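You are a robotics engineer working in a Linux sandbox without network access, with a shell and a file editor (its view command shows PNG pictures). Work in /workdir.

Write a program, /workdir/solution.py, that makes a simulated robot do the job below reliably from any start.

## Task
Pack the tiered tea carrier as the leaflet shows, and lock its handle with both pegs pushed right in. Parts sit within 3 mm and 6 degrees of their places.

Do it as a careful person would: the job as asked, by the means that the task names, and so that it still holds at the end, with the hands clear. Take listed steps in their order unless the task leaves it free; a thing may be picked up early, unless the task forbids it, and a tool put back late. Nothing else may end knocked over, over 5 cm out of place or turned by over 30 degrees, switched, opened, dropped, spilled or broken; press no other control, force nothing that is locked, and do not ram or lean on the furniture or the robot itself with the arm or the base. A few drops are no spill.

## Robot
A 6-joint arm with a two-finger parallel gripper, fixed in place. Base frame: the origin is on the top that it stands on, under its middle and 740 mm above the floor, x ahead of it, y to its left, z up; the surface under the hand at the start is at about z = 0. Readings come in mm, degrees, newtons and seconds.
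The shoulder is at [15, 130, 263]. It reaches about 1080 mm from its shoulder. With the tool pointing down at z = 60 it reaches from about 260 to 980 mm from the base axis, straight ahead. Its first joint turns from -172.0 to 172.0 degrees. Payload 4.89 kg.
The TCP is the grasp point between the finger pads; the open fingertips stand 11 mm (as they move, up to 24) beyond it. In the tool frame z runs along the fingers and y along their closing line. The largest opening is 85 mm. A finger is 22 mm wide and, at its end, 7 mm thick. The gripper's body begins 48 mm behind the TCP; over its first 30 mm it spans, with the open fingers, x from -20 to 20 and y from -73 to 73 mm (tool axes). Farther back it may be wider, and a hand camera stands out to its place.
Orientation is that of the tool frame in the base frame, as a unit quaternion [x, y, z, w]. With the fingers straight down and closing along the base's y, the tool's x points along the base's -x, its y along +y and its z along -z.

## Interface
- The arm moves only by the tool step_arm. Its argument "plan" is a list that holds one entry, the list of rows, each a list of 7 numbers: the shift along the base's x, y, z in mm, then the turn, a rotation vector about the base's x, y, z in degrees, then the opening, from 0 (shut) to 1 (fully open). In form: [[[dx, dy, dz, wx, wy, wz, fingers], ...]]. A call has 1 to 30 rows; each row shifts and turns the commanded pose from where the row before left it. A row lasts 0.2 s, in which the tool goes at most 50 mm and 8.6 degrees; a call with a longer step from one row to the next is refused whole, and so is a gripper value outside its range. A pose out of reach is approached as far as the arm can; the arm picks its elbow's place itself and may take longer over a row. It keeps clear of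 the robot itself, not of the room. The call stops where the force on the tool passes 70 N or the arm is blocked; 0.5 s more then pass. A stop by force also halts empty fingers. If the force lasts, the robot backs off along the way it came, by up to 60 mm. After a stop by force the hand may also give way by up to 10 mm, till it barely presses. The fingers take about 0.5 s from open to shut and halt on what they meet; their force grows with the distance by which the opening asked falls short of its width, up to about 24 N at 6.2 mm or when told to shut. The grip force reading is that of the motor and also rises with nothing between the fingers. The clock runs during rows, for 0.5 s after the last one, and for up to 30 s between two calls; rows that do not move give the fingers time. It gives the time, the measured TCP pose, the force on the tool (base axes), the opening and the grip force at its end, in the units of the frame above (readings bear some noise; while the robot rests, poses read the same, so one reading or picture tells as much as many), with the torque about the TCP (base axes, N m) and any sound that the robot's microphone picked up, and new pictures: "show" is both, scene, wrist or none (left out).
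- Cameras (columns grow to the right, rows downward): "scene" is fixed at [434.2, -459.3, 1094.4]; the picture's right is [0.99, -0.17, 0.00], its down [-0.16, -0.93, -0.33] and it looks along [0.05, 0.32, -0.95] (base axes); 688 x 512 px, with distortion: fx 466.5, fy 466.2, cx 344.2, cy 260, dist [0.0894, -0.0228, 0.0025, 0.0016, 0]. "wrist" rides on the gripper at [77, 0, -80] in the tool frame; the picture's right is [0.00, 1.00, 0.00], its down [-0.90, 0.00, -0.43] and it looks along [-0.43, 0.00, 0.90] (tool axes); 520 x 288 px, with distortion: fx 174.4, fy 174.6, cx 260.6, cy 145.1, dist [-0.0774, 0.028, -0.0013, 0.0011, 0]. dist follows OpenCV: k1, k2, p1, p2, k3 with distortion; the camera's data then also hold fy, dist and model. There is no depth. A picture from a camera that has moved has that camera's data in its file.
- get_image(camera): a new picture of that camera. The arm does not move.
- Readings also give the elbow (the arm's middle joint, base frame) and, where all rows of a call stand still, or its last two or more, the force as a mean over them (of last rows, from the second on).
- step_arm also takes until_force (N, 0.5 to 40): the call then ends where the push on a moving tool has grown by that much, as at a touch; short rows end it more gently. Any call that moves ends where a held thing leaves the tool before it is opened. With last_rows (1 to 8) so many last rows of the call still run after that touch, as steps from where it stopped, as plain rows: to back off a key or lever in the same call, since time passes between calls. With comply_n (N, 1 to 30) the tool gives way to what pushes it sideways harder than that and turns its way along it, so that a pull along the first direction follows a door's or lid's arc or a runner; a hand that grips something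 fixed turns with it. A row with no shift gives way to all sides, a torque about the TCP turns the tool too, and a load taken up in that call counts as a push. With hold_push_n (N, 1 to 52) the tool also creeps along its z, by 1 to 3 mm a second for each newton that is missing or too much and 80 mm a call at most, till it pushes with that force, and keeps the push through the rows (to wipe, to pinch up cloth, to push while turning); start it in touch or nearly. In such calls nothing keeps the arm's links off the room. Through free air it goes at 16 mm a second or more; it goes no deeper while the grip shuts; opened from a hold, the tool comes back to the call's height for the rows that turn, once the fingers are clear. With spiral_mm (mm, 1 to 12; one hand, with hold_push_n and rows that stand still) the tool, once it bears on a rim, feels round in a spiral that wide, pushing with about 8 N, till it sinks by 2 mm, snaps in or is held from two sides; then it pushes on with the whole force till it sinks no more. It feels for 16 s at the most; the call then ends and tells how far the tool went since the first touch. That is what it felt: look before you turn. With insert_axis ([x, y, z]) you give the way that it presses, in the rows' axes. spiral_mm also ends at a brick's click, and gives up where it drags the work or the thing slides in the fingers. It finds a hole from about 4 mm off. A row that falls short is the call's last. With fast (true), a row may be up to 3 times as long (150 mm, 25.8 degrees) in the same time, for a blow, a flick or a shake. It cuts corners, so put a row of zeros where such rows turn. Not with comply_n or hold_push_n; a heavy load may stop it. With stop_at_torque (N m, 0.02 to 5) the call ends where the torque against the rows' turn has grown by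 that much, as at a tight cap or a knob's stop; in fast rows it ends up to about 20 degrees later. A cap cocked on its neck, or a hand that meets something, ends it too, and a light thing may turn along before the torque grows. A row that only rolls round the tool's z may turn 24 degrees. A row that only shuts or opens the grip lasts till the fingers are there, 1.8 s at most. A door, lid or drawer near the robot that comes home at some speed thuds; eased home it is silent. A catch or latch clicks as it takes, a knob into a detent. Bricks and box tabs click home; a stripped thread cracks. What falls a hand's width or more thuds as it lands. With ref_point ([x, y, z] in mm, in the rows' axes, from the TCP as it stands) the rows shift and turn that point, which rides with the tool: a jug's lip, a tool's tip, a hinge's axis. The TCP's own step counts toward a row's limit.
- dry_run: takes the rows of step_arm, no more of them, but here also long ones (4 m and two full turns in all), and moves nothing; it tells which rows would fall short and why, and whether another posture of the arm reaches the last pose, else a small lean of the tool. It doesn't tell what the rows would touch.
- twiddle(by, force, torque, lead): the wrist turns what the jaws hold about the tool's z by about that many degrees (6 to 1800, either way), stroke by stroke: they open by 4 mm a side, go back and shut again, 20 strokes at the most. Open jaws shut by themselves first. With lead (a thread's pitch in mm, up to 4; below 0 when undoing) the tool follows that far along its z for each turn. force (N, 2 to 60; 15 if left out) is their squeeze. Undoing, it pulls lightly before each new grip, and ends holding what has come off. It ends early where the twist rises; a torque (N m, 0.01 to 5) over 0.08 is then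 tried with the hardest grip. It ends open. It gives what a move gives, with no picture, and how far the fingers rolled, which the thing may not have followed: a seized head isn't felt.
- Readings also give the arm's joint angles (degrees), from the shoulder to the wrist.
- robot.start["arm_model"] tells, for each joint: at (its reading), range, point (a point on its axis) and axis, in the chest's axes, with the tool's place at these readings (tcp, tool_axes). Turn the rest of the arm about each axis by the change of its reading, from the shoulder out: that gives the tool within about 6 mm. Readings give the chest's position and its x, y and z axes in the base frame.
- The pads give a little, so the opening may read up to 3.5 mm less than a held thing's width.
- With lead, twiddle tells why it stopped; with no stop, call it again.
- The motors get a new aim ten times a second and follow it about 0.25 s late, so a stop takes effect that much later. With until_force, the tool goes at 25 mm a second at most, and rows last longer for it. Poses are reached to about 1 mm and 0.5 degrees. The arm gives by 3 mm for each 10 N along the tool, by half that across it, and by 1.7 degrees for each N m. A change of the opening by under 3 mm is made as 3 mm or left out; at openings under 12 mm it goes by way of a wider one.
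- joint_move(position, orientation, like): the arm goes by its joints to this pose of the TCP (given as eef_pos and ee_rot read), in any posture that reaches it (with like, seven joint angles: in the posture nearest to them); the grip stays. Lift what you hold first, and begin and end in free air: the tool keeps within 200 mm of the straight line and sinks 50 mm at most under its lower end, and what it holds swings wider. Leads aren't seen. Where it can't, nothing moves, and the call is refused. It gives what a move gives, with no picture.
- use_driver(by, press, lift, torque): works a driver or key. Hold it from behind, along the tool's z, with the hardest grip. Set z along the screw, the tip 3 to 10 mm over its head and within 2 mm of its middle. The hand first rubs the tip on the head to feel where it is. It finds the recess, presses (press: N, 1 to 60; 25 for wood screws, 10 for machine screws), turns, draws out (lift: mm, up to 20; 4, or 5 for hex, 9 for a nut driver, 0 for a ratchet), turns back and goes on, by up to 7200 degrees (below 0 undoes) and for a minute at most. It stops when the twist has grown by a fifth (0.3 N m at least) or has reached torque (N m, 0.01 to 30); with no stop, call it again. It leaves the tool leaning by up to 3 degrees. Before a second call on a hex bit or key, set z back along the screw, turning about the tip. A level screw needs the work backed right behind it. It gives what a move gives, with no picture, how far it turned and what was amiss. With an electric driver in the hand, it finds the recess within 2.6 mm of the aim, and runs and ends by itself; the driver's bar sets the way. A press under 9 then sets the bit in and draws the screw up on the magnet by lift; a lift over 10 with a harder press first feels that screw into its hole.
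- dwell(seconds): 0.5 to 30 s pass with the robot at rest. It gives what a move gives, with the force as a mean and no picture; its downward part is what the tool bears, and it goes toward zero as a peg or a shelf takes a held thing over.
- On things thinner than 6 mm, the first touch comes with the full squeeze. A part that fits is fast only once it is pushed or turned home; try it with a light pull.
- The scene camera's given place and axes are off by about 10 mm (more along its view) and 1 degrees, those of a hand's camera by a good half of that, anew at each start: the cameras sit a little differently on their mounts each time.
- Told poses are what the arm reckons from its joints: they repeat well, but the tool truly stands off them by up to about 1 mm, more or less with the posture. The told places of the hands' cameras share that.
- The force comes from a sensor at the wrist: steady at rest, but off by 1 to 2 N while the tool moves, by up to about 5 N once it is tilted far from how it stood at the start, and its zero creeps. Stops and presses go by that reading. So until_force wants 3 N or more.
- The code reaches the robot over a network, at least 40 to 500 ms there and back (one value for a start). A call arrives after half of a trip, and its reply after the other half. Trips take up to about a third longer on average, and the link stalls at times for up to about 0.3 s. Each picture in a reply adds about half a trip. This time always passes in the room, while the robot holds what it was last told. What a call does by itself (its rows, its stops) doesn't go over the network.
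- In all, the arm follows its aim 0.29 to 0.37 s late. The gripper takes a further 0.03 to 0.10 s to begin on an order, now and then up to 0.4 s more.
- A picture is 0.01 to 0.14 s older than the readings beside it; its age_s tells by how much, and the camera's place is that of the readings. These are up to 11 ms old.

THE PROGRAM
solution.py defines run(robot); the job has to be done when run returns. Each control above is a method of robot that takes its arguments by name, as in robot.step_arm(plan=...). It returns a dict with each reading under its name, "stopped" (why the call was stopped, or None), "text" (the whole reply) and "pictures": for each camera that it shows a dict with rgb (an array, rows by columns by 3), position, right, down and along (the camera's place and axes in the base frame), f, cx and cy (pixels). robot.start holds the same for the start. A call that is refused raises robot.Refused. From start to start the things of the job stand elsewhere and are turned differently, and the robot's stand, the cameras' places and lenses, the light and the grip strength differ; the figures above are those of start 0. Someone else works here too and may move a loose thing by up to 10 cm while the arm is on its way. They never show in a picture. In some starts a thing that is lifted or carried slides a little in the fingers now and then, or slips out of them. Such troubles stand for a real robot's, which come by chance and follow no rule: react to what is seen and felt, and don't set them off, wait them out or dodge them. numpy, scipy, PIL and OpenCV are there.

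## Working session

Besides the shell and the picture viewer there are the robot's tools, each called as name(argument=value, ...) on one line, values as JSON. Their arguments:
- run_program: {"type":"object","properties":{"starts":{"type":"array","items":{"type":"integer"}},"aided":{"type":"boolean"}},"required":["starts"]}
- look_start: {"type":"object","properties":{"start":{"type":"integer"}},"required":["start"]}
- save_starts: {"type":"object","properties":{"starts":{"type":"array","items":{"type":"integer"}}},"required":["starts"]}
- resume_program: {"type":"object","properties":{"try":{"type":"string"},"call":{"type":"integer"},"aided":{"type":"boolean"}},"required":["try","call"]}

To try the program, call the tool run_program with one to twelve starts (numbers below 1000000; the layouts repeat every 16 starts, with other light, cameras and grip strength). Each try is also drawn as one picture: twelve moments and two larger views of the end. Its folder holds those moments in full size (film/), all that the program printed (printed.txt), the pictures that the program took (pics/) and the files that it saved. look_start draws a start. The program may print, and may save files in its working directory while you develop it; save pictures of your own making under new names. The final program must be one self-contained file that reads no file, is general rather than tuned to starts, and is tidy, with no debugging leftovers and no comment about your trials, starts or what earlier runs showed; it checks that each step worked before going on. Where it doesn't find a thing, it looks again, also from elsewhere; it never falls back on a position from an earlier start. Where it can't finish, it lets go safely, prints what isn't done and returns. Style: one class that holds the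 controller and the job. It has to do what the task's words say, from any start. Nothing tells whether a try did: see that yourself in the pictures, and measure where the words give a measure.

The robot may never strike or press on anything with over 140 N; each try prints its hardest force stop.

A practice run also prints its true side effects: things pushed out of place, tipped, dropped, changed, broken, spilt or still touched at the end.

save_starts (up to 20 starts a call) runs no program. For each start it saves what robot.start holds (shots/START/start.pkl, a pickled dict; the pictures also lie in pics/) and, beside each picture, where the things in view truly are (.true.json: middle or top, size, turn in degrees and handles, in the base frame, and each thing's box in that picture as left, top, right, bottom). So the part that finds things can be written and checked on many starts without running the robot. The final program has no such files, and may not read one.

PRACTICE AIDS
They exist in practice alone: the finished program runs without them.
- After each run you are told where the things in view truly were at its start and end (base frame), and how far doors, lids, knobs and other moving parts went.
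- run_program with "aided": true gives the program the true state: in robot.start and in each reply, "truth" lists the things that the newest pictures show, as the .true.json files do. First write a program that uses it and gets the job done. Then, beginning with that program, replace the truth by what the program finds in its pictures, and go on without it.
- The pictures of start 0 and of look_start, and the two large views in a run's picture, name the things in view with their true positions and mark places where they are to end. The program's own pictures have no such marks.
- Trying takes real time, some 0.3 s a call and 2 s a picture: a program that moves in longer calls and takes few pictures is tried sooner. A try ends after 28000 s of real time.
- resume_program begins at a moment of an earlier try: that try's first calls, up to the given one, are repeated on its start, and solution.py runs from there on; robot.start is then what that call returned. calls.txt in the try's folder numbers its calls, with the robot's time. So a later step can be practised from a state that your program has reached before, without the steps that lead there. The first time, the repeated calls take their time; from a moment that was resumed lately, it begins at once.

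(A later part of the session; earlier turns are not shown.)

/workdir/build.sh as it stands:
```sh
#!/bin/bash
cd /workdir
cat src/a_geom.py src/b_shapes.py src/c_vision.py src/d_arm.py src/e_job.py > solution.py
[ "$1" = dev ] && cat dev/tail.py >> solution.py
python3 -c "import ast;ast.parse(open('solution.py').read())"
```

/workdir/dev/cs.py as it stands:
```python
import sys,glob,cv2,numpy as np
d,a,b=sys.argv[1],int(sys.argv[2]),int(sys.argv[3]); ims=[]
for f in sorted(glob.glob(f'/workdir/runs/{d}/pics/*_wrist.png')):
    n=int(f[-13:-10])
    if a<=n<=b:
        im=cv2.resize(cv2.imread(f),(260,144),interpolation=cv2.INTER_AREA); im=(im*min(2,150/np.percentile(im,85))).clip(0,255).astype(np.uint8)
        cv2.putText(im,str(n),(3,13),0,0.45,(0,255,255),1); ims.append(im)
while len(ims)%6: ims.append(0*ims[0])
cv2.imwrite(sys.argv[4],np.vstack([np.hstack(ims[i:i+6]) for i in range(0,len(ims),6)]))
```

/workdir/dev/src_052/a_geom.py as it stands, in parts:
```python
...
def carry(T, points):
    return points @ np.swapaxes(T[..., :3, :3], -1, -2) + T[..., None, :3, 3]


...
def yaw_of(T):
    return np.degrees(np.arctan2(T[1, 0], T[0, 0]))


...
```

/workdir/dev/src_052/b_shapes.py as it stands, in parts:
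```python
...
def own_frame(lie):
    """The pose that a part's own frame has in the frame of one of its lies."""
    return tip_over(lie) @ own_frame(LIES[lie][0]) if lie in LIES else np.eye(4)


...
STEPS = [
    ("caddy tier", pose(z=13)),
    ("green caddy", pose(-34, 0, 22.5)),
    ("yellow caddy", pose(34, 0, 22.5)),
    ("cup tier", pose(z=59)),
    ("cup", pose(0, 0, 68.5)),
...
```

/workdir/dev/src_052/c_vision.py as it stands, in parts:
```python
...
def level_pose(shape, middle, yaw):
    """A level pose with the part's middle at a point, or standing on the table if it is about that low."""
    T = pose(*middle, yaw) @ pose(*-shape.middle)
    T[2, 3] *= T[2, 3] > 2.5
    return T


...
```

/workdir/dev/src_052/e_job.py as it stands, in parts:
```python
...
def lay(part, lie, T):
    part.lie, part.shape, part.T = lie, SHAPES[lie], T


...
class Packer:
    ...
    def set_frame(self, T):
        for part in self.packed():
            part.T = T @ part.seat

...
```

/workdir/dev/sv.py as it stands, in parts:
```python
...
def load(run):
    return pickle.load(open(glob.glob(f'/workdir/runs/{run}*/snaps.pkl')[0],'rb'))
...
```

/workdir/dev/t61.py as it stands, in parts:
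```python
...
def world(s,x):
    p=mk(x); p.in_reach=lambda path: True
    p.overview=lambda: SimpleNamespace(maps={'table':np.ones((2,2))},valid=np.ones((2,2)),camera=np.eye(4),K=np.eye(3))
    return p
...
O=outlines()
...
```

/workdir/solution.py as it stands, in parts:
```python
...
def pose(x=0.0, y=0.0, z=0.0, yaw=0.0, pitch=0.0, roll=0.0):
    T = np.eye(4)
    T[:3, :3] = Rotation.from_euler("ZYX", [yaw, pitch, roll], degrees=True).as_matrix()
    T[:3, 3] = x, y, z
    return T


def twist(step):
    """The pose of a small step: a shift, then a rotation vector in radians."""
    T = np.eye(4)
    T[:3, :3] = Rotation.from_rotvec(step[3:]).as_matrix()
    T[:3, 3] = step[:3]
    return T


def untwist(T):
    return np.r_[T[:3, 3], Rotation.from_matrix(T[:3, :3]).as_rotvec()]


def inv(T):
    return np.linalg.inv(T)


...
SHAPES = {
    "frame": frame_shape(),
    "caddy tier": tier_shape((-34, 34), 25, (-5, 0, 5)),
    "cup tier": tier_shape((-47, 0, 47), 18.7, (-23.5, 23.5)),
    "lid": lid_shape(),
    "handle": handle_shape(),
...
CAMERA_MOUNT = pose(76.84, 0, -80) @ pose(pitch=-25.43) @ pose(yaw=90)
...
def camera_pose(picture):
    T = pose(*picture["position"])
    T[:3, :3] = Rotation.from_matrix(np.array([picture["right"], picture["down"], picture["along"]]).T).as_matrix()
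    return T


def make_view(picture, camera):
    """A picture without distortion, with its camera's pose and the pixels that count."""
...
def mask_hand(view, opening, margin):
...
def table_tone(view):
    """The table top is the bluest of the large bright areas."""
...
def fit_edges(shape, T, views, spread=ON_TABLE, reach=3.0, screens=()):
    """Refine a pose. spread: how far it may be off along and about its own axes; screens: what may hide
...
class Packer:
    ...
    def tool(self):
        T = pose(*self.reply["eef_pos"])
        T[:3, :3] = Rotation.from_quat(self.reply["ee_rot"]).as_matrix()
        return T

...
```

```bash
cd /workdir; ./build.sh; md5sum solution.py; head -90 runs/055_start531011/log.txt | cut -c1-150; grep -l "go down" runs/0[45]*/log.txt
```

```text
c24e9f88ecbd2d53919fa877bec2e70f  solution.py
[12] mount (-1.2 -2.4 1.2)(0.3 0.1 -0.3) 4
[13] leaflet (780 596 -3)
[16] leaflet (768 604 -2)
[25] mount (-1.7 -2.8 1.3)(0.2 0.1 -0.3) 5
[25] stock [('frame', '(483 304 133)'), ('caddy tier', '(250 414 10)'), ('green caddy', '(-32 212 -20)'), ('yellow caddy', '(6 314 -20)'), ('cup tier'
[26] GRASP caddy tier 6 ('(69 500 44 10 0 -0)', 1) cpu 0.3 t 99.9
[27]  track caddy tier True (0.5 -0.2 0.0) 0.53
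[28]  track caddy tier True (-0.0 0.1 0.0) 0.59
[30]  closed 6.0 (-0.1 -0.3 -0.0) 0.64/73
[33]  carrier (-0.0 -0.3 -0.0)(0.0 -0.0 0.1) True 0.97/50
[37]  carrier (0.4 0.2 -0.1)(0.0 -0.0 0.2) True 0.84/45
[39]  at (-0.1 0.4 0.2) F (-0.2 -0.5 0.7) stop
[42]  carrier (0.1 0.0 -0.1)(0.0 -0.0 -0.0) True 0.73/93
[42]  SEAT caddy tier (-0.0 0.2 0.3)(-0.0 0.0 -0.1) 0.85
[43] GRASP green caddy 47.5 ('(113 236 36 -80 -24 0)', 1) cpu 0.5 t 157.5
[45]  track green caddy True (0.5 0.5 0.0) 0.81
[46]  track green caddy True (0.3 -0.4 0.0) 0.72
[48]  closed 47.6
[52]  carrier (-0.1 -0.2 0.0)(-0.0 -0.0 -0.1) True 0.95/58
[56]  carrier (0.4 -0.0 0.2)(0.0 -0.0 -0.2) True 0.72/98
[58]  at (0.1 0.3 -2.0) F (-0.8 1.1 2.8) stop
[61]  carrier (-0.4 0.0 0.0)(-0.0 -0.0 0.1) True 0.92/95
[61]  SEAT green caddy (-0.0 0.1 -2.3)(-0.1 -0.1 -0.2) 0.94
[62] GRASP yellow caddy 47.5 ('(100 319 34 -110 -8 0)', 1) cpu 0.4 t 209.9
[63]  track yellow caddy True (0.4 0.0 0.0) 0.66
[64]  track yellow caddy True (0.0 0.1 0.0) 0.8
[66]  closed 47.3
[70]  carrier (-0.7 0.2 -0.1)(0.0 0.0 -0.0) True 0.92/128
[74]  carrier (0.2 -0.1 0.2)(0.0 0.0 0.1) True 0.76/134
[76]  at (-0.1 -0.3 -1.8) F (0.7 -0.4 -0.2) stop
[79]  carrier (-0.1 -0.1 -0.2)(0.0 -0.0 0.1) True 0.89/183
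[79]  SEAT yellow caddy (0.1 -0.5 -1.2)(-0.0 -0.5 -0.0) 0.88
[80] GRASP cup tier 6 ('(50 314 45 150 -8 0)', 1) cpu 0.4 t 260.1
[81]  track cup tier True (0.5 0.4 -0.0) 0.59
[82]  track cup tier True (-0.2 -0.2 -0.1) 0.64
[84]  closed 6.0 (0.4 -0.3 -0.3) 0.79/68
[87]  carrier (0.0 0.0 -0.0)(0.0 -0.0 -0.0) False 0.00/0
[89]  carrier (0.4 0.4 -0.1)(0.0 0.0 -0.1) True 0.90/217
[92]  carrier (-0.0 0.0 0.0)(-0.0 0.0 0.0) False 0.88/21
[94]  at (0.3 -0.4 -0.0) F (0.1 -0.3 -0.3) stop
[97]  carrier (-0.2 -0.3 0.0)(0.0 0.0 -0.1) True 0.74/86
[97]  SEAT cup tier (0.0 -0.1 -0.0)(-0.1 -0.0 0.4) 0.96
[98] GRASP cup 40 ('(37 773 36 130 0 -0)', 1) cpu 0.2 t 306.9
[99]  track cup True (0.3 -0.2 0.0) 0.84
[100]  track cup True (0.2 0.0 -0.0) 0.8
[102]  closed 39.3
[105]  carrier (-0.2 0.2 0.0)(0.0 -0.0 -0.0) True 0.98/169
[108]  carrier (0.1 -0.1 0.4)(0.0 0.0 0.0) True 0.86/158
[110]  at (-0.0 -0.7 -1.6) F (0.4 0.1 0.8) stop
[113]  carrier (-0.3 -0.2 -0.2)(0.0 0.0 -0.0) True 0.92/193
[113]  SEAT cup (0.6 -0.5 -1.8)(0.2 -0.6 0.1) 0.75
[114] GRASP cup 40 ('(5 629 37 130 -8 -0)', 1) cpu 0.3 t 346.8
[115]  track cup True (-0.2 0.8 0.0) 0.74
[116]  track cup False False False
[119] hunted cup (656 -25 -0 -20 0)
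[120] GRASP cup 40 ('(-2 598 37 160 -8 -0)', 1) cpu 0.3 t 361.5
[121]  track cup True (0.3 -0.2 -0.0) 0.85
[122]  track cup True (0.1 -0.1 -0.0) 0.82
[124]  closed 38.8
[128]  carrier (0.4 0.3 0.0)(-0.0 0.0 0.0) True 0.89/122
[131]  carrier (0.2 0.2 -0.2)(-0.0 0.0 -0.0) True 0.69/166
[133]  at (-0.0 0.3 -0.9) F (0.3 0.3 1.5) stop
[136]  carrier (-0.0 -0.1 -0.1)(0.0 -0.0 -0.0) True 0.92/200
[136]  SEAT cup (0.7 -0.3 -1.6)(0.2 -0.1 0.2) 0.91
[137] GRASP cup 40 ('(13 854 37 -20 -8 -0)', 1) cpu 0.2 t 404.6
[138]  track cup True (-0.6 0.3 0.0) 0.85
[139]  track cup True (-0.1 0.1 0.0) 0.86
[141]  closed 39.3
[145]  carrier (-0.3 0.3 0.0)(0.0 0.0 -0.4) True 0.92/122
[148]  carrier (-0.3 -0.6 -0.1)(0.0 0.0 0.3) True 0.67/196
[150]  at (0.1 0.3 -0.9) F (0.2 -0.7 0.5) stop
[153]  carrier (0.1 0.0 -0.0)(0.0 0.0 0.1) True 0.89/249
[153]  SEAT cup (-0.2 0.2 -0.9)(0.0 -0.6 -0.2) 0.71
[154] GRASP lid 20 ('(26 935 40 51 -8 0)', 1) cpu 0.2 t 451.6
[155]  track lid True (0.7 -0.4 -0.0) 0.65
[156]  track lid True (-0.0 0.2 -0.1) 0.65
[158]  closed 20.1 (0.3 -0.5 0.4) 0.95/63
[162]  carrier (-0.1 -0.1 0.0)(0.0 -0.0 -0.1) True 0.91/57
[165]  carrier (0.4 0.1 0.3)(-0.0 0.0 0.1) True 0.83/111
[167]  at (-0.5 -0.0 -0.7) F (-0.1 0.3 0.8) stop
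[170]  carrier (-0.1 0.0 -0.1)(-0.0 0.0 -0.0) True 0.91/103
[170]  SEAT lid (-0.4 -0.6 -0.7)(0.4 -0.1 0.2) 0.98
[171] GRASP handle 17.7 ('(12 474 50 175 0 -0)', 1) cpu 0.1 t 499.6
[172]  track handle True (-0.2 1.0 -0.0) 0.65
[173]  track handle True (0.2 0.0 0.0) 0.66
[175]  closed 17.7 (0.4 0.0 0.1) 0.72/144
[178]  carrier (-0.3 0.0 -0.2)(-0.0 -0.0 0.0) True 0.94/76
[181]  carrier (0.1 -0.3 -0.3)(-0.0 -0.0 -0.1) True 0.94/76
[183]  at (-0.2 0.0 0.3) F (0.4 0.1 0.7) stop
[186]  carrier (-0.2 -0.0 -0.2)(-0.0 0.0 -0.0) True 0.92/101
runs/045_start82/log.txt
runs/048_start3026/log.txt
```

```bash
cd /workdir; for r in 045_start82 048_start3026; do echo == $r; grep -B26 -A12 "go down" runs/$r/log.txt | cut -c1-130 | head -60; done; sed -n 28,70p runs/054_start531011/calls.txt | tr '\n' ';'
```

```text
== 045_start82
[94]  carrier (-0.0 -0.1 -0.0)(-0.0 -0.0 0.0) True 0.94/115
[98]  carrier (0.3 -0.3 0.1)(-0.0 0.0 -0.0) True 0.66/122
[100]  at (-0.1 0.1 -1.6) F (-0.9 -0.1 1.9) stop
[103]  carrier (-0.1 0.1 -0.0)(-0.0 0.0 -0.0) True 0.86/172
[103]  SEAT yellow caddy (-0.0 0.0 -2.0)(0.3 -0.2 -0.1) 0.80
[104] GRASP cup tier 6 ('(6 210 46 140 -32 0)', 3) cpu 0.5 t 315.8
[105]  track cup tier True (1.4 -0.1 -0.3) 0.47
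[106]  track cup tier True (0.1 0.0 -0.1) 0.5
[108]  closed 6.0 (0.5 -0.0 0.1) 0.79/72
[111]  carrier (-0.1 -0.1 -0.0)(0.0 0.0 -0.1) False 0.85/14
[113]  slid -8.7 -0.1
[113]  carrier (-0.2 0.3 -0.1)(0.0 -0.0 0.1) True 0.95/254
[116]  carrier (0.0 -0.1 -0.2)(0.0 0.0 -0.2) False 0.90/38
[118]  at (-0.2 0.3 3.9) F (-0.9 -0.6 -1.3) stop
[119]  carrier (0.2 0.1 -0.1)(0.0 0.0 0.0) False 0.91/37
[121]  at (-0.8 -0.1 3.9) F (-0.7 -0.5 -1.8) stop
[122]  carrier (0.1 0.1 -0.1)(0.0 0.0 -0.1) False 0.91/36
[124]  at (0.2 -0.0 6.5) F (-0.7 -0.7 -2.3) stop
[125]  carrier (-0.1 -0.0 -0.1)(0.0 0.0 -0.0) False 0.91/37
[127]  at (0.5 -0.4 3.0) F (-1.2 -1.2 -2.4) stop
[128]  carrier (-0.1 -0.1 -0.1)(0.0 0.0 -0.0) False 0.91/36
[130]  at (-0.5 -0.1 5.8) F (0.3 -0.2 -0.9) stop
[131]  carrier (0.1 0.1 0.0)(-0.0 0.0 0.1) False 0.91/37
[133]  at (-0.2 0.5 5.7) F (0.1 -1.6 -3.1) stop
[134]  carrier (-0.2 0.0 -0.1)(0.0 0.0 -0.0) False 0.92/38
[136]  at (-0.5 -0.2 3.2) F (-0.4 -0.7 -2.9) stop
[136] TROUBLE the cup tier doesn't go down into its place
[141]  carrier (-0.2 -0.2 0.0)(0.0 0.0 0.1) False 0.69/14
[143]  carrier (-0.4 0.0 0.2)(0.0 0.0 0.0) True 0.83/252
[146] TROUBLE the arm was stopped (stopped in row 28: the force on the tool changed by as much as was asked; the commanded p
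[155]  SET DOWN
[156] GRASP cup tier 6 ('(5 221 46 138 -24 -0)', 3) cpu 0.5 t 441.9
[157]  track cup tier True (-0.4 0.5 -0.9) 0.52
[158]  track cup tier True (0.1 -0.1 -0.0) 0.53
[160]  closed 6.0 (0.2 -0.8 -0.6) 0.48/76
[163]  slid -2.7 1.0
[163]  carrier (0.2 0.1 -0.0)(-0.0 -0.0 -0.1) False 0.77/19
[165]  carrier (-0.1 -0.1 0.1)(-0.0 -0.0 -0.0) True 0.86/183
[168]  carrier (-0.3 -0.2 0.0)(0.0 -0.0 0.2) False 0.73/34
== 048_start3026
[124]  carrier (-0.0 -0.6 -0.0)(-0.0 -0.0 0.0) True 0.89/129
[128]  carrier (0.0 0.5 -0.1)(0.0 -0.0 -0.4) True 0.49/83
[130]  at (-0.4 -0.2 -0.6) F (-0.3 -0.7 0.4) stop
[133]  carrier (-0.3 -0.7 -0.0)(-0.0 -0.0 0.4) True 0.70/180
[133]  SEAT yellow caddy (-0.2 0.2 -1.6)(0.2 -0.6 0.0) 0.90
[134] GRASP cup tier 6 ('(5 212 46 140 -32 0)', 3) cpu 0.4 t 362.5
[135]  track cup tier True (0.3 -0.0 -0.1) 0.6
[136]  track cup tier True (-0.1 -0.0 -0.0) 0.58
[138]  closed 5.9 (-0.1 0.8 0.3) 0.77/69
[142]  slid -5.3 0.1
[142]  carrier (0.0 0.1 0.0)(-0.0 -0.0 0.0) False 0.81/13
[144]  carrier (-0.2 0.2 0.1)(-0.0 -0.0 0.0) True 0.87/245
[147]  carrier (0.1 0.2 -0.0)(0.0 0.0 0.0) False 0.89/34
[149]  at (0.3 0.1 4.8) F (1.6 -0.1 -2.4) stop
[150]  carrier (0.0 -0.1 -0.0)(0.0 -0.0 0.0) False 0.83/34
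[152]  at (0.1 0.2 5.8) F (1.7 -0.2 -2.0) stop
[153]  carrier (0.1 0.1 -0.0)(0.0 -0.0 -0.0) False 0.89/32
[155]  at (-0.2 0.2 4.6) F (1.7 0.8 -2.1) stop
[156]  carrier (-0.1 -0.2 -0.0)(0.0 -0.0 -0.0) False 0.85/33
[158]  at (0.6 0.4 3.9) F (2.4 -0.1 -3.4) stop
[159]  carrier (0.0 0.2 -0.1)(-0.0 -0.0 -0.1) False 0.89/32
[161]  at (-0.4 0.2 5.5) F (1.6 0.7 -2.5) stop
[162]  carrier (-0.4 -0.0 0.0)(0.0 -0.0 0.1) False 0.83/32
[164]  at (0.4 -0.4 4.6) F (1.5 0.2 -1.2) stop
[165]  carrier (0.2 -0.1 -0.0)(0.0 0.0 0.0) False 0.83/33
[167]  at (-0.2 0.5 3.3) F (1.8 0.5 -2.7) stop
[167] TROUBLE the cup tier doesn't go down into its place
[172]  carrier (-0.0 -0.0 -0.0)(-0.0 0.0 -0.0) False 0.00/0
[174]  carrier (0.8 0.7 0.1)(-0.0 -0.0 -0.2) True 0.95/243
[177]  carrier (-0.2 -0.7 -0.1)(0.0 0.0 -0.1) False 0.89/33
[179]  at (0.2 -0.5 -0.1) F (-1.8 -1.2 1.4) stop
[182]  carrier (-0.3 -0.1 -0.1)(0.0 -0.0 0.1) True 0.86/66
[182]  SEAT cup tier (0.1 -0.7 0.2)(0.0 -0.1 -0.2) 0.89
[183] GRASP cup 40 ('(-32 666 36 70 0 0)', 1) cpu 0.2 t 475.8
[184]  track cup True (-0.2 0.0 -0.0) 0.7
[185]  track cup True (0.0 -0.2 -0.0) 0.65
[187]  closed 38.8
[191]  carrier (0.1 0.3 0.1)(-0.0 -0.0 0.2) True 0.93/156
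[194]  carrier (-0.1 -0.0 0.3)(0.0 0.0 -0.0) True 0.87/158
28 119.5 s step_arm;29 122.9 s step_arm;30 124.5 s step_arm;31 126.8 s step_arm;32 127.1 s dry_run;33 132.6 s step_arm;34 133.2 s dry_run;35 135.5 s step_arm;36 142.4 s step_arm;37 144.7 s step_arm;38 146.7 s step_arm;39 149.1 s step_arm;40 151.1 s step_arm;41 152.8 s step_arm;42 155.2 s step_arm;43 157.2 s step_arm;44 158.9 s step_arm;45 161.2 s step_arm;46 163.1 s step_arm;47 164.9 s step_arm;48 167.1 s step_arm;49 169.0 s step_arm;50 170.8 s step_arm;51 173.5 s step_arm;52 175.5 s step_arm;53 177.3 s step_arm;54 179.8 s step_arm;55 181.7 s step_arm;56 183.5 s step_arm;57 185.7 s step_arm;58 186.0 s dry_run;59 189.1 s step_arm;60 189.4 s dry_run;61 192.2 s step_arm;62 192.7 s dry_run;63 195.0 s step_arm;64 202.0 s step_arm;65 204.3 s step_arm;66 206.2 s step_arm;67 209.2 s step_arm;68 210.6 s step_arm;69 212.7 s step_arm;70 214.6 s step_arm;
```

```bash
cd /workdir; cat > /tmp/y.py <<'E'
import sys,json,glob
exec(open('/workdir/solution.py').read())
M=twist(np.r_[-1.7,-2.8,1.3,np.radians([0.2,0.1,-0.3])])
def V(n):
    j=f'/workdir/runs/054_start531011/pics/{n:03d}_wrist.json'; p=json.load(open(j)); p['rgb']=cv2.imread(j[:-4]+'png')[...,::-1]
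    C=camera_pose(p); v=make_view(p,C@M); v.tool=C@inv(CAMERA_MOUNT); mask_hand(v,6,4); return v
tab=table_tone(V(4))
for kind,T0,ns in (('caddy tier',pose(251,415,0,10),(42,46,51,55,59,63,66,70,73,80,85)),('cup tier',pose(237,195,0,-30),(141,144,146,150,153,157,160,163,167,170,176,178,182))):
    v=V(ns[0]); v.table=tab; f=fit_edges(SHAPES[kind],T0,[v],(2,2,.3,.2,.2,2)); H=inv(v.tool)@f.T
    for n in ns:
        v=V(n); v.table=tab
        g=max((fit_edges(SHAPES[kind],v.tool@H@pose(z=-s),[v],(.7,.7,4,3,3,3),2.5) for s in (0,3,6,9)),key=lambda f:f.share)
        u=untwist(inv(v.tool@H)@g.T); print(kind,n,round(g.share,2),u[:3].round(1),np.degrees(u[3:]).round(1),'z',g.T[2,3].round(1),'tool z',v.tool[2,3].round(1))
E
python3 /tmp/y.py
```

```text
caddy tier 42 0.89 [-0.1 -0.1 -0.1] [-0.2  0.1 -0.1] z 0.1 tool z 44.2
caddy tier 46 0.93 [-0.1  0.1 -0.3] [ 0.1  0.  -0.1] z 191.6 tool z 236.1
caddy tier 51 0.91 [-0.2  0.1 -0.4] [ 0.1  0.1 -0.1] z 24.4 tool z 68.9
caddy tier 55 0.81 [-0.2  0.2 -0.4] [ 0.1  0.1 -0.2] z 23.6 tool z 67.9
caddy tier 59 0.83 [-0.2  0.2 -0.3] [ 0.1 -0.  -0.2] z 23.7 tool z 67.8
caddy tier 63 0.79 [-0.1  0.1 -0.2] [ 0.5 -0.2  0.5] z 23.5 tool z 67.6
caddy tier 66 0.83 [-0.1  0.1 -0.2] [ 0.6 -0.2  0.5] z 23.6 tool z 67.8
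caddy tier 70 0.75 [-0.3  0.1 -0.1] [0.5 0.  0.5] z 22.8 tool z 67.5
caddy tier 73 0.79 [-0.3  0.2 -0.2] [ 0.   0.5 -0.2] z 23.3 tool z 67.5
caddy tier 80 0.88 [-0.3  0.1 -0.3] [ 0.1  0.4 -0.2] z 191.0 tool z 235.3
caddy tier 85 0.87 [-0.3  0.2 -0.4] [ 0.2  0.5 -0.2] z 24.7 tool z 69.1
cup tier 141 0.85 [0.  0.1 0.1] [-0.1 -0.   0. ] z 0.2 tool z 44.8
cup tier 144 0.95 [-0.1  0.2 -0.1] [ 0.1 -0.2  0.1] z 192.2 tool z 236.8
cup tier 146 0.88 [-0.   0.1 -0.2] [-0.  -0.2  0.2] z 211.7 tool z 256.4
cup tier 150 0.86 [ 0.  -0.  -0.4] [-0.1 -0.  -0.1] z 68.2 tool z 112.9
cup tier 153 0.9 [ 0.3  0.  -0.2] [-0.2 -0.9  0.1] z 70.1 tool z 114.9
cup tier 157 0.92 [ 0.4  0.1 -0. ] [-0.2 -1.1  0.1] z 69.9 tool z 114.5
cup tier 160 0.82 [ 0.2 -0.1 -0.1] [ 0.1 -0.5 -0.3] z 69.9 tool z 114.9
cup tier 163 0.87 [ 0.2  0.  -0.1] [-0.  -0.7  0.1] z 69.8 tool z 114.4
cup tier 167 0.87 [ 0.2 -0.1 -0. ] [ 0.3 -0.4 -0.3] z 69.7 tool z 114.7
cup tier 170 0.9 [ 0.1 -0.  -0.1] [-0.2 -0.4  0.1] z 69.1 tool z 113.9
cup tier 176 0.93 [ 0.1  0.2 -0.1] [ 0.  -0.4  0.1] z 191.1 tool z 235.9
cup tier 178 0.94 [ 0.1  0.  -0.2] [-0.1 -0.4  0. ] z 210.7 tool z 255.4
cup tier 182 0.85 [ 0.2 -0.1 -0.3] [ 0.1 -0.2 -0.1] z 69.0 tool z 114.1
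```

```bash
cd /workdir; t(){ awk -v a=$2 -v b=$3 '{d=$2-p; p=$2; if($1>=a&&$1<=b) printf "%s:%s%.1f ",$1,substr($4,1,1),d} END{print ""}' runs/$1/calls.txt; }; t 055_start531011 33 44; t 055_start531011 87 98; t 054_start531011 33 72;  t 054_start531011 108 160; t 048_start3026 144 184; t 045_start82 113 150
```

```text
33:s5.5 34:d0.6 35:s2.3 36:s6.9 37:s2.3 38:s1.9 39:s3.0 40:s1.3 41:s2.1 42:s1.9 43:d1.1 44:s7.1 
87:s6.2 88:d0.7 89:s3.3 90:d0.8 91:s3.2 92:s6.5 93:s1.9 94:s3.1 95:s1.3 96:s2.1 97:s1.9 98:d0.9 
33:s5.5 34:d0.6 35:s2.3 36:s6.9 37:s2.3 38:s2.0 39:s2.4 40:s2.0 41:s1.7 42:s2.4 43:s2.0 44:s1.7 45:s2.3 46:s1.9 47:s1.8 48:s2.2 49:s1.9 50:s1.8 51:s2.7 52:s2.0 53:s1.8 54:s2.5 55:s1.9 56:s1.8 57:s2.2 58:d0.3 59:s3.1 60:d0.3 61:s2.8 62:d0.5 63:s2.3 64:s7.0 65:s2.3 66:s1.9 67:s3.0 68:s1.4 69:s2.1 70:s1.9 71:d1.3 72:s7.1 
108:d0.8 109:s4.7 110:s2.3 111:s3.3 112:s1.6 113:s2.3 114:d0.4 115:s5.9 116:d0.7 117:s3.3 118:d0.7 119:s3.1 120:s6.6 121:s1.7 122:s2.6 123:s1.9 124:s1.8 125:s2.7 126:s2.0 127:s1.7 128:s2.6 129:s1.9 130:s2.0 131:s2.4 132:s1.9 133:s1.8 134:s2.8 135:s1.9 136:s1.7 137:s2.5 138:s1.9 139:s1.8 140:s2.4 141:d0.3 142:s3.1 143:d0.3 144:s2.6 145:d0.5 146:s5.0 147:d0.7 148:s4.7 149:s6.6 150:s1.7 151:s3.0 152:s1.3 153:s2.1 154:s2.0 155:d0.7 156:s3.7 157:s2.3 158:s3.4 159:s1.5 160:s2.1 
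144:s4.7 145:d0.6 146:s4.6 147:s6.3 148:s1.5 149:s2.0 150:s1.7 151:s1.5 152:s1.9 153:s1.7 154:s1.5 155:s2.1 156:s1.7 157:s1.5 158:s2.1 159:s1.8 160:s1.5 161:s2.0 162:s1.7 163:s1.6 164:s2.3 165:s1.7 166:s1.5 167:s2.3 168:d0.2 169:s2.7 170:d0.2 171:s6.7 172:s1.1 173:d0.5 174:s4.7 175:d0.6 176:s4.3 177:s6.3 178:s1.5 179:s2.7 180:s1.1 181:s2.0 182:s1.7 183:d0.5 184:s4.4 
113:s4.8 114:d0.6 115:s4.4 116:s6.5 117:s1.7 118:s2.2 119:s1.8 120:s1.6 121:s2.2 122:s1.9 123:s1.6 124:s1.7 125:s1.6 126:s1.6 127:s2.5 128:s1.9 129:s1.9 130:s1.8 131:s1.9 132:s1.6 133:s2.0 134:s1.9 135:s1.6 136:s2.4 137:d0.2 138:s3.0 139:d0.2 140:s6.9 141:s1.2 142:d0.5 143:s4.9 144:d0.6 145:s4.6 146:s6.5 147:d0.2 148:s2.9 149:d0.4 150:s6.9 
```

```bash
cd /workdir; cat >> /tmp/y.py <<'E'
print()
for kind,T0,ns,ref in (('caddy tier',pose(251,415,0,10),(42,46,51,55,59,63,66,70,73,80,85,91),85),('cup tier',pose(237,195,0,-30),(141,144,150,153,157,160,163,167,170,176,182),182)):
    v=V(ns[0]); v.table=tab; f=fit_edges(SHAPES[kind],T0,[v],(2,2,.3,.2,.2,2)); H=inv(v.tool)@f.T
    R=V(ref).tool@H
    for n in ns[1:]:
        v=V(n); v.table=tab; u=untwist(inv(R)@v.tool@H)
        mask_hand(v,6,4); g=fit_edges(SHAPES['frame'],pose(483,304.5,0,133.3),[v],(2,2,.3,.05,.05,1),screens=[(SHAPES[kind].boxes,v.tool@H)]+([(SHAPES[kind].boxes,pose(483,304.5,13,133.3))] if 'cup' in kind else []))
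        print(kind,n,u[:3].round(1),np.degrees(u[3:]).round(1),'| frame',g.T[:2,3].round(1),round(yaw_of(g.T),1),round(g.share,2),round(g.count), '| tier yaw',round(yaw_of(v.tool@H),1))
E
python3 /tmp/y.py | sed -n '26,100p'
```

```text
caddy tier 46 [  0.7  -0.7 166.9] [ 0.1 -0.1 -0.2] | frame [483.6 304.9] 133.4 0.92 50 | tier yaw -46.7
caddy tier 51 [ 0.   0.3 -0.2] [ 0.  -0.2 -0.2] | frame [482.9 305. ] 133.8 0.87 40 | tier yaw -46.7
caddy tier 55 [-0.9 -0.5 -1.1] [-0.1 -0.3  0.3] | frame [483.1 305. ] 133.3 0.65 46 | tier yaw -46.2
caddy tier 59 [-0.9 -0.3 -1. ] [-0.2  0.1  0.5] | frame [483. 305.] 133.9 0.89 45 | tier yaw -46.0
caddy tier 63 [-1.6 -0.5 -1.3] [-0.2  0.1  0.5] | frame [483. 305.] 133.4 0.46 45 | tier yaw -46.0
caddy tier 66 [-0.7 -0.3 -1.3] [0.  0.3 0.5] | frame [483.  305.2] 133.9 0.86 43 | tier yaw -46.0
caddy tier 70 [-0.6 -0.7 -2.1] [0.6 0.  0.7] | frame [482.8 305. ] 133.9 0.94 42 | tier yaw -45.8
caddy tier 73 [-1.2 -1.1 -1.5] [-0.1  0.2  0.1] | frame [482.8 305. ] 133.9 0.86 44 | tier yaw -46.4
caddy tier 80 [ -0.5  -0.2 166.2] [-0.  0.  0.] | frame [483.4 305.1] 133.6 0.88 50 | tier yaw -46.5
caddy tier 85 [-0. -0.  0.] [-0. -0. -0.] | frame [483.1 305.1] 133.2 0.71 39 | tier yaw -46.5
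caddy tier 91 [-0.9 -0.7 63.3] [-0.3 -0.1 -0. ] | frame [483.  305.2] 134.1 0.89 54 | tier yaw -46.5
cup tier 144 [-2.00e-01 -1.00e-01  1.23e+02] [-0.2 -0.1 -0.3] | frame [483.  304.5] 133.3 0.0 0 | tier yaw -46.5
cup tier 150 [-0.7 -0.  -0.8] [-0.4  0.2 -0.4] | frame [483.1 304.9] 133.5 0.72 23 | tier yaw -46.6
cup tier 153 [ 0.1 -0.1  0.9] [-0.1 -0.1  0. ] | frame [483.4 305.2] 133.6 0.37 38 | tier yaw -46.2
cup tier 157 [-0.5 -0.1  0.7] [-0.3  0.3  0.8] | frame [483.2 304.9] 133.5 0.42 36 | tier yaw -45.4
cup tier 160 [-1.1 -0.6  0.6] [ 0.2 -0.2  1.1] | frame [483.4 305.1] 133.7 0.37 38 | tier yaw -45.1
cup tier 163 [-0.5  0.2  0.5] [-0.2  0.2  0.6] | frame [483.3 305.1] 133.6 0.38 33 | tier yaw -45.6
cup tier 167 [ 0.3 -0.1  0.4] [ 0.2 -0.4  0.9] | frame [483.2 305.1] 133.7 0.4 33 | tier yaw -45.3
cup tier 170 [ 0.2 -1.  -0.1] [-0.1 -0.   0.9] | frame [483.2 305.1] 133.7 0.41 38 | tier yaw -45.2
cup tier 176 [ -0.4   0.8 121.8] [-0.1 -0.1  0.4] | frame [483.  304.5] 133.3 0.0 0 | tier yaw -45.7
cup tier 182 [0. 0. 0.] [0. 0. 0.] | frame [483.3 304.9] 133.7 0.86 19 | tier yaw -46.2
```

```bash
cd /workdir; cmp solution.py dev/final_054.py && echo same
```

```text
same
```

run_program(starts=[542012,553013,564014,575015,586016,597017,608018,619019,630020,641021,652022,663023])

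```text
start 542012: the program ran to its end; ended at 1120 s after 343 calls; force stops 0; side effects: none; picture: runs/056_start542012/film.png
truly, at the start (base frame, mm): carrier frame middle [428.0, -41.0, 84.0], turned -26.0 degrees; caddy tier middle [473.0, 290.0, 26.0], turned -118.0 degrees; green tea caddy middle [129.0, 190.0, 17.0], turned -134.0 degrees; yellow tea caddy middle [262.0, 321.0, 17.0], turned 43.0 degrees; cup tier middle [256.0, 94.0, 26.0], turned -32.0 degrees; tasting cup middle [636.0, -320.0, 17.0], turned 27.0 degrees; tasting cup middle [791.0, -181.0, 17.0], turned -87.0 degrees; tasting cup middle [802.0, -340.0, 17.0], turned -3.0 degrees; carrier lid middle [647.0, -101.0, 16.0], turned 49.0 degrees; carrier handle middle [298.0, -189.0, 26.0], turned -14.0 degrees; locking peg middle [422.0, -270.0, 10.0], turned 56.0 degrees; locking peg middle [698.0, -238.0, 10.0], turned 156.0 degrees
truly, at the end (base frame, mm): carrier frame middle [428.0, -41.0, 84.0], turned -27.0 degrees; caddy tier middle [428.0, -41.0, 39.0], turned 153.0 degrees; cup tier middle [428.0, -42.0, 85.0], turned -27.0 degrees; carrier lid middle [428.0, -42.0, 121.0], turned -27.0 degrees; carrier handle middle [309.0, -94.0, 15.0], turned -22.0 degrees; locking peg middle [698.0, -238.0, 10.0], turned 156.0 degrees
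Not done, because there is no way to hold the handle. Still to be packed: handle, peg, peg.

start 553013: the program ran to its end; ended at 683 s after 252 calls; force stops 0; side effects: none; picture: runs/056_start553013/film.png
truly, at the start (base frame, mm): carrier frame middle [587.0, -134.0, 84.0], turned 56.0 degrees; caddy tier middle [526.0, 83.0, 26.0], turned -37.0 degrees; green tea caddy middle [398.0, 180.0, 17.0], turned 97.0 degrees; yellow tea caddy middle [317.0, 111.0, 17.0], turned -75.0 degrees; cup tier middle [318.0, -71.0, 26.0], turned -45.0 degrees; tasting cup middle [794.0, -316.0, 17.0], turned -103.0 degrees; tasting cup middle [826.0, -513.0, 17.0], turned -115.0 degrees; tasting cup middle [941.0, -426.0, 17.0], turned -158.0 degrees; carrier lid middle [623.0, -417.0, 16.0], turned 148.0 degrees; carrier handle middle [353.0, -367.0, 26.0], turned 145.0 degrees; locking peg middle [516.0, -289.0, 10.0], turned 34.0 degrees; locking peg middle [672.0, -300.0, 10.0], turned 138.0 degrees
truly, at the end (base frame, mm): carrier frame middle [583.0, -141.0, 84.0], turned 56.0 degrees; caddy tier middle [584.0, -141.0, 39.0], turned -124.0 degrees; cup tier middle [584.0, -141.0, 85.0], turned 56.0 degrees; carrier lid middle [583.0, -141.0, 121.0], turned 56.0 degrees; carrier handle middle [583.0, -140.0, 165.0], turned -124.0 degrees; locking peg middle [534.0, -214.0, 161.0], turned -124.0 degrees; locking peg middle [632.0, -67.0, 161.0], turned 56.0 degrees

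start 564014: the program ran to its end; ended at 753 s after 282 calls; force stops 0; side effects: none; picture: runs/056_start564014/film.png
truly, at the start (base frame, mm): carrier frame middle [514.0, 9.0, 84.0], turned -160.0 degrees; caddy tier middle [400.0, 208.0, 26.0], turned -9.0 degrees; green tea caddy middle [241.0, -113.0, 17.0], turned -2.0 degrees; yellow tea caddy middle [228.0, 290.0, 17.0], turned 164.0 degrees; cup tier middle [231.0, 77.0, 26.0], turned -51.0 degrees; tasting cup middle [816.0, -241.0, 17.0], turned -61.0 degrees; tasting cup middle [705.0, -436.0, 17.0], turned -153.0 degrees; tasting cup middle [842.0, -436.0, 17.0], turned 40.0 degrees; carrier lid middle [660.0, -127.0, 16.0], turned -158.0 degrees; carrier handle middle [329.0, -205.0, 26.0], turned 38.0 degrees; locking peg middle [412.0, -312.0, 10.0], turned 104.0 degrees; locking peg middle [566.0, -401.0, 10.0], turned -167.0 degrees
truly, at the end (base frame, mm): carrier frame middle [517.0, 10.0, 84.0], turned -160.0 degrees; caddy tier middle [516.0, 11.0, 39.0], turned -160.0 degrees; cup tier middle [516.0, 10.0, 85.0], turned 20.0 degrees; carrier lid middle [516.0, 10.0, 121.0], turned -160.0 degrees; carrier handle middle [516.0, 10.0, 165.0], turned -160.0 degrees; locking peg middle [434.0, -21.0, 161.0], turned -160.0 degrees; locking peg middle [600.0, 41.0, 161.0], turned 20.0 degrees; tea carrier leaflet middle [930.0, -56.0, 133.0], turned -42.0 degrees

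start 575015: the program ran to its end; ended at 677 s after 237 calls; force stops 0; side effects: none; picture: runs/056_start575015/film.png
truly, at the start (base frame, mm): carrier frame middle [454.0, -368.0, 84.0], turned -161.0 degrees; caddy tier middle [466.0, -166.0, 26.0], turned -82.0 degrees; green tea caddy middle [2.0, -381.0, 17.0], turned 154.0 degrees; yellow tea caddy middle [326.0, -173.0, 17.0], turned 177.0 degrees; cup tier middle [212.0, -228.0, 26.0], turned -87.0 degrees; tasting cup middle [296.0, -954.0, 17.0], turned 171.0 degrees; tasting cup middle [105.0, -877.0, 17.0], turned -33.0 degrees; tasting cup middle [12.0, -676.0, 17.0], turned 92.0 degrees; carrier lid middle [318.0, -625.0, 16.0], turned -7.0 degrees; carrier handle middle [118.0, -459.0, 26.0], turned -111.0 degrees; locking peg middle [244.0, -510.0, 10.0], turned 120.0 degrees; locking peg middle [285.0, -738.0, 10.0], turned 83.0 degrees
truly, at the end (base frame, mm): carrier frame middle [454.0, -368.0, 84.0], turned -161.0 degrees; caddy tier middle [454.0, -368.0, 39.0], turned 19.0 degrees; cup tier middle [454.0, -369.0, 85.0], turned 19.0 degrees; carrier lid middle [454.0, -369.0, 121.0], turned 19.0 degrees; carrier handle middle [454.0, -368.0, 165.0], turned -161.0 degrees; locking peg middle [370.0, -397.0, 161.0], turned -161.0 degrees; locking peg middle [537.0, -339.0, 161.0], turned 19.0 degrees

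start 586016: the program ran to its end; ended at 620 s after 236 calls; force stops 0; side effects: none; picture: runs/056_start586016/film.png
truly, at the start (base frame, mm): carrier frame middle [523.0, -25.0, 84.0], turned 46.0 degrees; caddy tier middle [413.0, 185.0, 26.0], turned -90.0 degrees; green tea caddy middle [337.0, -29.0, 17.0], turned -76.0 degrees; yellow tea caddy middle [260.0, 300.0, 17.0], turned 5.0 degrees; cup tier middle [218.0, 104.0, 26.0], turned -40.0 degrees; tasting cup middle [729.0, -484.0, 17.0], turned 174.0 degrees; tasting cup middle [691.0, -370.0, 17.0], turned -94.0 degrees; tasting cup middle [798.0, -224.0, 17.0], turned 94.0 degrees; carrier lid middle [719.0, -125.0, 16.0], turned 136.0 degrees; carrier handle middle [317.0, -134.0, 26.0], turned 133.0 degrees; locking peg middle [458.0, -195.0, 10.0], turned 52.0 degrees; locking peg middle [533.0, -195.0, 10.0], turned -171.0 degrees; tea carrier leaflet middle [850.0, 45.0, 133.0], turned -49.0 degrees
truly, at the end (base frame, mm): carrier frame middle [522.0, -27.0, 84.0], turned 46.0 degrees; caddy tier middle [522.0, -27.0, 39.0], turned -134.0 degrees; cup tier middle [522.0, -27.0, 85.0], turned -134.0 degrees; carrier lid middle [522.0, -27.0, 121.0], turned -134.0 degrees; carrier handle middle [522.0, -26.0, 165.0], turned 46.0 degrees; locking peg middle [460.0, -90.0, 161.0], turned -134.0 degrees; locking peg middle [583.0, 37.0, 161.0], turned 46.0 degrees; tea carrier leaflet middle [850.0, 45.0, 133.0], turned -49.0 degrees

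start 597017: the program ran to its end; ended at 694 s after 242 calls; force stops 0; side effects: none; picture: runs/056_start597017/film.png
truly, at the start (base frame, mm): carrier frame middle [701.0, -173.0, 84.0], turned -54.0 degrees; caddy tier middle [566.0, 44.0, 26.0], turned -12.0 degrees; green tea caddy middle [289.0, 133.0, 17.0], turned -165.0 degrees; yellow tea caddy middle [422.0, 186.0, 17.0], turned 63.0 degrees; cup tier middle [249.0, -52.0, 26.0], turned -27.0 degrees; tasting cup middle [500.0, -305.0, 17.0], turned 56.0 degrees; tasting cup middle [913.0, -482.0, 17.0], turned 102.0 degrees; tasting cup middle [548.0, -468.0, 17.0], turned 17.0 degrees; carrier lid middle [828.0, -355.0, 16.0], turned -124.0 degrees; carrier handle middle [376.0, -377.0, 26.0], turned 151.0 degrees; locking peg middle [550.0, -189.0, 10.0], turned -132.0 degrees; locking peg middle [653.0, -470.0, 10.0], turned 22.0 degrees
truly, at the end (base frame, mm): carrier frame middle [702.0, -174.0, 84.0], turned -54.0 degrees; caddy tier middle [702.0, -174.0, 39.0], turned -54.0 degrees; cup tier middle [702.0, -173.0, 85.0], turned 126.0 degrees; carrier lid middle [702.0, -174.0, 121.0], turned 126.0 degrees; carrier handle middle [702.0, -173.0, 165.0], turned -54.0 degrees; locking peg middle [754.0, -245.0, 161.0], turned -54.0 degrees; locking peg middle [650.0, -102.0, 161.0], turned 126.0 degrees; tea carrier leaflet middle [950.0, -112.0, 133.0], turned -43.0 degrees

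start 608018: the program ran to its end; ended at 720 s after 244 calls; force stops 0; side effects: none; picture: runs/056_start608018/film.png
truly, at the start (base frame, mm): carrier frame middle [526.0, -50.0, 84.0], turned 37.0 degrees; caddy tier middle [454.0, 126.0, 26.0], turned -149.0 degrees; green tea caddy middle [168.0, 248.0, 17.0], turned 143.0 degrees; yellow tea caddy middle [416.0, 263.0, 17.0], turned -148.0 degrees; cup tier middle [234.0, -16.0, 26.0], turned -41.0 degrees; tasting cup middle [624.0, -353.0, 17.0], turned 40.0 degrees; tasting cup middle [749.0, -435.0, 17.0], turned 125.0 degrees; tasting cup middle [804.0, -327.0, 17.0], turned 40.0 degrees; carrier lid middle [755.0, -155.0, 16.0], turned -118.0 degrees; carrier handle middle [460.0, -197.0, 26.0], turned -50.0 degrees; locking peg middle [583.0, -157.0, 10.0], turned 28.0 degrees; locking peg middle [644.0, -276.0, 10.0], turned -114.0 degrees
truly, at the end (base frame, mm): carrier frame middle [527.0, -49.0, 84.0], turned 37.0 degrees; caddy tier middle [526.0, -50.0, 39.0], turned 37.0 degrees; cup tier middle [527.0, -50.0, 85.0], turned -142.0 degrees; carrier lid middle [526.0, -49.0, 121.0], turned 38.0 degrees; carrier handle middle [527.0, -49.0, 165.0], turned -143.0 degrees; locking peg middle [456.0, -103.0, 161.0], turned -143.0 degrees; locking peg middle [597.0, 5.0, 161.0], turned 38.0 degrees; tea carrier leaflet middle [909.0, -5.0, 133.0], turned -45.0 degrees

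start 619019: the program ran to its end; ended at 735 s after 235 calls; force stops 0; side effects: none; picture: runs/056_start619019/film.png
truly, at the start (base frame, mm): carrier frame middle [378.0, 370.0, 84.0], turned 98.0 degrees; caddy tier middle [150.0, 360.0, 26.0], turned 2.0 degrees; green tea caddy middle [-45.0, 277.0, 17.0], turned 85.0 degrees; yellow tea caddy middle [301.0, 548.0, 17.0], turned 138.0 degrees; cup tier middle [124.0, 194.0, 26.0], turned 17.0 degrees; tasting cup middle [557.0, -19.0, 17.0], turned -173.0 degrees; tasting cup middle [871.0, 255.0, 17.0], turned 61.0 degrees; tasting cup middle [508.0, 235.0, 17.0], turned 177.0 degrees; carrier lid middle [808.0, 412.0, 16.0], turned -103.0 degrees; carrier handle middle [366.0, 101.0, 26.0], turned 126.0 degrees; locking peg middle [574.0, 265.0, 10.0], turned 178.0 degrees; locking peg middle [646.0, 353.0, 10.0], turned -30.0 degrees; tea carrier leaflet middle [647.0, 637.0, 133.0], turned -1.0 degrees
truly, at the end (base frame, mm): carrier frame middle [378.0, 370.0, 84.0], turned 98.0 degrees; caddy tier middle [378.0, 370.0, 39.0], turned 98.0 degrees; cup tier middle [378.0, 370.0, 85.0], turned -82.0 degrees; carrier lid middle [378.0, 370.0, 121.0], turned -82.0 degrees; carrier handle middle [378.0, 370.0, 165.0], turned 98.0 degrees; locking peg middle [390.0, 282.0, 161.0], turned -82.0 degrees; locking peg middle [366.0, 458.0, 161.0], turned 98.0 degrees; tea carrier leaflet middle [647.0, 637.0, 133.0], turned -1.0 degrees

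start 630020: the program ran to its end; ended at 656 s after 243 calls; force stops 0; side effects: none; picture: runs/056_start630020/film.png
truly, at the start (base frame, mm): carrier frame middle [543.0, 62.0, 84.0], turned 145.0 degrees; caddy tier middle [351.0, 172.0, 26.0], turned -109.0 degrees; green tea caddy middle [231.0, 262.0, 17.0], turned -46.0 degrees; yellow tea caddy middle [196.0, 378.0, 17.0], turned -78.0 degrees; cup tier middle [248.0, -25.0, 26.0], turned -29.0 degrees; tasting cup middle [639.0, -411.0, 17.0], turned -139.0 degrees; tasting cup middle [766.0, -393.0, 17.0], turned -90.0 degrees; tasting cup middle [824.0, -341.0, 17.0], turned 43.0 degrees; carrier lid middle [685.0, -106.0, 16.0], turned 85.0 degrees; carrier handle middle [389.0, -279.0, 26.0], turned 127.0 degrees; locking peg middle [554.0, -251.0, 10.0], turned 178.0 degrees; locking peg middle [617.0, -335.0, 10.0], turned -8.0 degrees
truly, at the end (base frame, mm): carrier frame middle [588.0, 150.0, 84.0], turned 131.0 degrees; caddy tier middle [588.0, 150.0, 39.0], turned -49.0 degrees; cup tier middle [588.0, 150.0, 85.0], turned 130.0 degrees; carrier lid middle [588.0, 150.0, 121.0], turned 130.0 degrees; carrier handle middle [588.0, 151.0, 165.0], turned 131.0 degrees; locking peg middle [646.0, 84.0, 161.0], turned -49.0 degrees; locking peg middle [529.0, 217.0, 161.0], turned 131.0 degrees

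start 641021: the program ran to its end; ended at 724 s after 242 calls; force stops 0; side effects: none; picture: runs/056_start641021/film.png
truly, at the start (base frame, mm): carrier frame middle [467.0, -342.0, 84.0], turned -95.0 degrees; caddy tier middle [656.0, -527.0, 26.0], turned -60.0 degrees; green tea caddy middle [821.0, -413.0, 17.0], turned 68.0 degrees; yellow tea caddy middle [940.0, -292.0, 17.0], turned 61.0 degrees; cup tier middle [743.0, -191.0, 26.0], turned -171.0 degrees; tasting cup middle [350.0, -196.0, 17.0], turned 61.0 degrees; tasting cup middle [131.0, -292.0, 17.0], turned 116.0 degrees; tasting cup middle [249.0, -384.0, 17.0], turned -86.0 degrees; carrier lid middle [293.0, -59.0, 16.0], turned 179.0 degrees; carrier handle middle [509.0, -132.0, 26.0], turned 24.0 degrees; locking peg middle [359.0, -332.0, 10.0], turned 106.0 degrees; locking peg middle [269.0, -325.0, 10.0], turned 77.0 degrees
truly, at the end (base frame, mm): carrier frame middle [467.0, -343.0, 84.0], turned -95.0 degrees; caddy tier middle [467.0, -344.0, 39.0], turned -95.0 degrees; cup tier middle [467.0, -344.0, 85.0], turned 86.0 degrees; carrier lid middle [467.0, -344.0, 121.0], turned 86.0 degrees; carrier handle middle [467.0, -343.0, 165.0], turned 86.0 degrees; locking peg middle [474.0, -255.0, 161.0], turned 85.0 degrees; locking peg middle [460.0, -431.0, 161.0], turned -95.0 degrees

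start 652022: the program ran to its end; ended at 1048 s after 386 calls; force stops 0; side effects: none; picture: runs/056_start652022/film.png
truly, at the start (base frame, mm): carrier frame middle [473.0, 367.0, 84.0], turned 83.0 degrees; caddy tier middle [244.0, 446.0, 26.0], turned -174.0 degrees; green tea caddy middle [124.0, 200.0, 17.0], turned 142.0 degrees; yellow tea caddy middle [67.0, 375.0, 17.0], turned -99.0 degrees; cup tier middle [279.0, 215.0, 26.0], turned -14.0 degrees; tasting cup middle [894.0, 280.0, 17.0], turned 61.0 degrees; tasting cup middle [949.0, 419.0, 17.0], turned 121.0 degrees; tasting cup middle [704.0, 191.0, 17.0], turned -18.0 degrees; carrier lid middle [736.0, 362.0, 16.0], turned -156.0 degrees; carrier handle middle [568.0, 154.0, 26.0], turned 137.0 degrees; locking peg middle [596.0, 395.0, 10.0], turned -76.0 degrees; locking peg middle [786.0, 241.0, 10.0], turned -86.0 degrees
truly, at the end (base frame, mm): carrier frame middle [473.0, 367.0, 84.0], turned 83.0 degrees; caddy tier middle [473.0, 367.0, 39.0], turned -97.0 degrees; cup tier middle [474.0, 366.0, 85.0], turned 83.0 degrees; carrier lid middle [474.0, 367.0, 121.0], turned -97.0 degrees; carrier handle middle [474.0, 367.0, 165.0], turned -97.0 degrees; locking peg middle [463.0, 279.0, 161.0], turned -97.0 degrees; locking peg middle [484.0, 454.0, 161.0], turned 83.0 degrees; tea carrier leaflet middle [805.0, 637.0, 133.0], turned -5.0 degrees

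start 663023: the program ran to its end; ended at 656 s after 241 calls; force stops 0; side effects: none; picture: runs/056_start663023/film.png
truly, at the start (base frame, mm): carrier frame middle [434.0, 299.0, 84.0], turned -34.0 degrees; caddy tier middle [197.0, 303.0, 26.0], turned -3.0 degrees; yellow tea caddy middle [163.0, 418.0, 17.0], turned 12.0 degrees; cup tier middle [202.0, 102.0, 26.0], turned -10.0 degrees; tasting cup middle [600.0, 36.0, 17.0], turned 164.0 degrees; tasting cup middle [949.0, 107.0, 17.0], turned 38.0 degrees; tasting cup middle [538.0, 443.0, 17.0], turned 176.0 degrees; carrier lid middle [737.0, 256.0, 16.0], turned -162.0 degrees; carrier handle middle [428.0, 46.0, 26.0], turned 2.0 degrees; locking peg middle [590.0, 199.0, 10.0], turned -137.0 degrees; locking peg middle [844.0, 102.0, 10.0], turned 151.0 degrees
truly, at the end (base frame, mm): carrier frame middle [434.0, 299.0, 84.0], turned -34.0 degrees; caddy tier middle [434.0, 299.0, 39.0], turned 147.0 degrees; cup tier middle [433.0, 299.0, 85.0], turned 147.0 degrees; carrier lid middle [434.0, 298.0, 121.0], turned -33.0 degrees; carrier handle middle [434.0, 299.0, 165.0], turned 146.0 degrees; locking peg middle [508.0, 250.0, 161.0], turned -34.0 degrees; locking peg middle [360.0, 348.0, 161.0], turned 146.0 degrees; tea carrier leaflet middle [616.0, 593.0, 133.0], turned -3.0 degrees
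```

```bash
cd /workdir; python3 dev/cs.py 056_start542012 200 290 v/c1.png; cat > /tmp/z.py <<'E'
import sys,time; sys.path.insert(0,'/workdir/dev')
from t61 import *
p=world(12,O[12]); 
for (kind,seat),part in list(zip(STEPS,p.parts[1:]))[:8]: part.seat=seat
p.set_frame(pose(428,-41,0,-27))
h=p.parts[9]; lie='handle on its side'
for flip in (0,180):
    for q in (p.parts[10],p.parts[11]): print(q.T[:2,3].round())
    S=SHAPES[lie]; lay(h,lie,level_pose(S,np.array([309,-94,S.middle[2]]),-22+90+flip))
    print('own x yaw',yaw_of(h.T@own_frame(lie)),'bar at',carry(h.T@own_frame(lie),np.array([[0,0,45.]])).round())
E
python3 /tmp/z.py
```

```text
[ 686. -232.]
[ 428. -259.]
own x yaw 158.00000000000003 bar at [[ 302. -112.   10.]]
[ 686. -232.]
[ 428. -259.]
own x yaw -22.000000000000014 bar at [[316. -76.  10.]]
```

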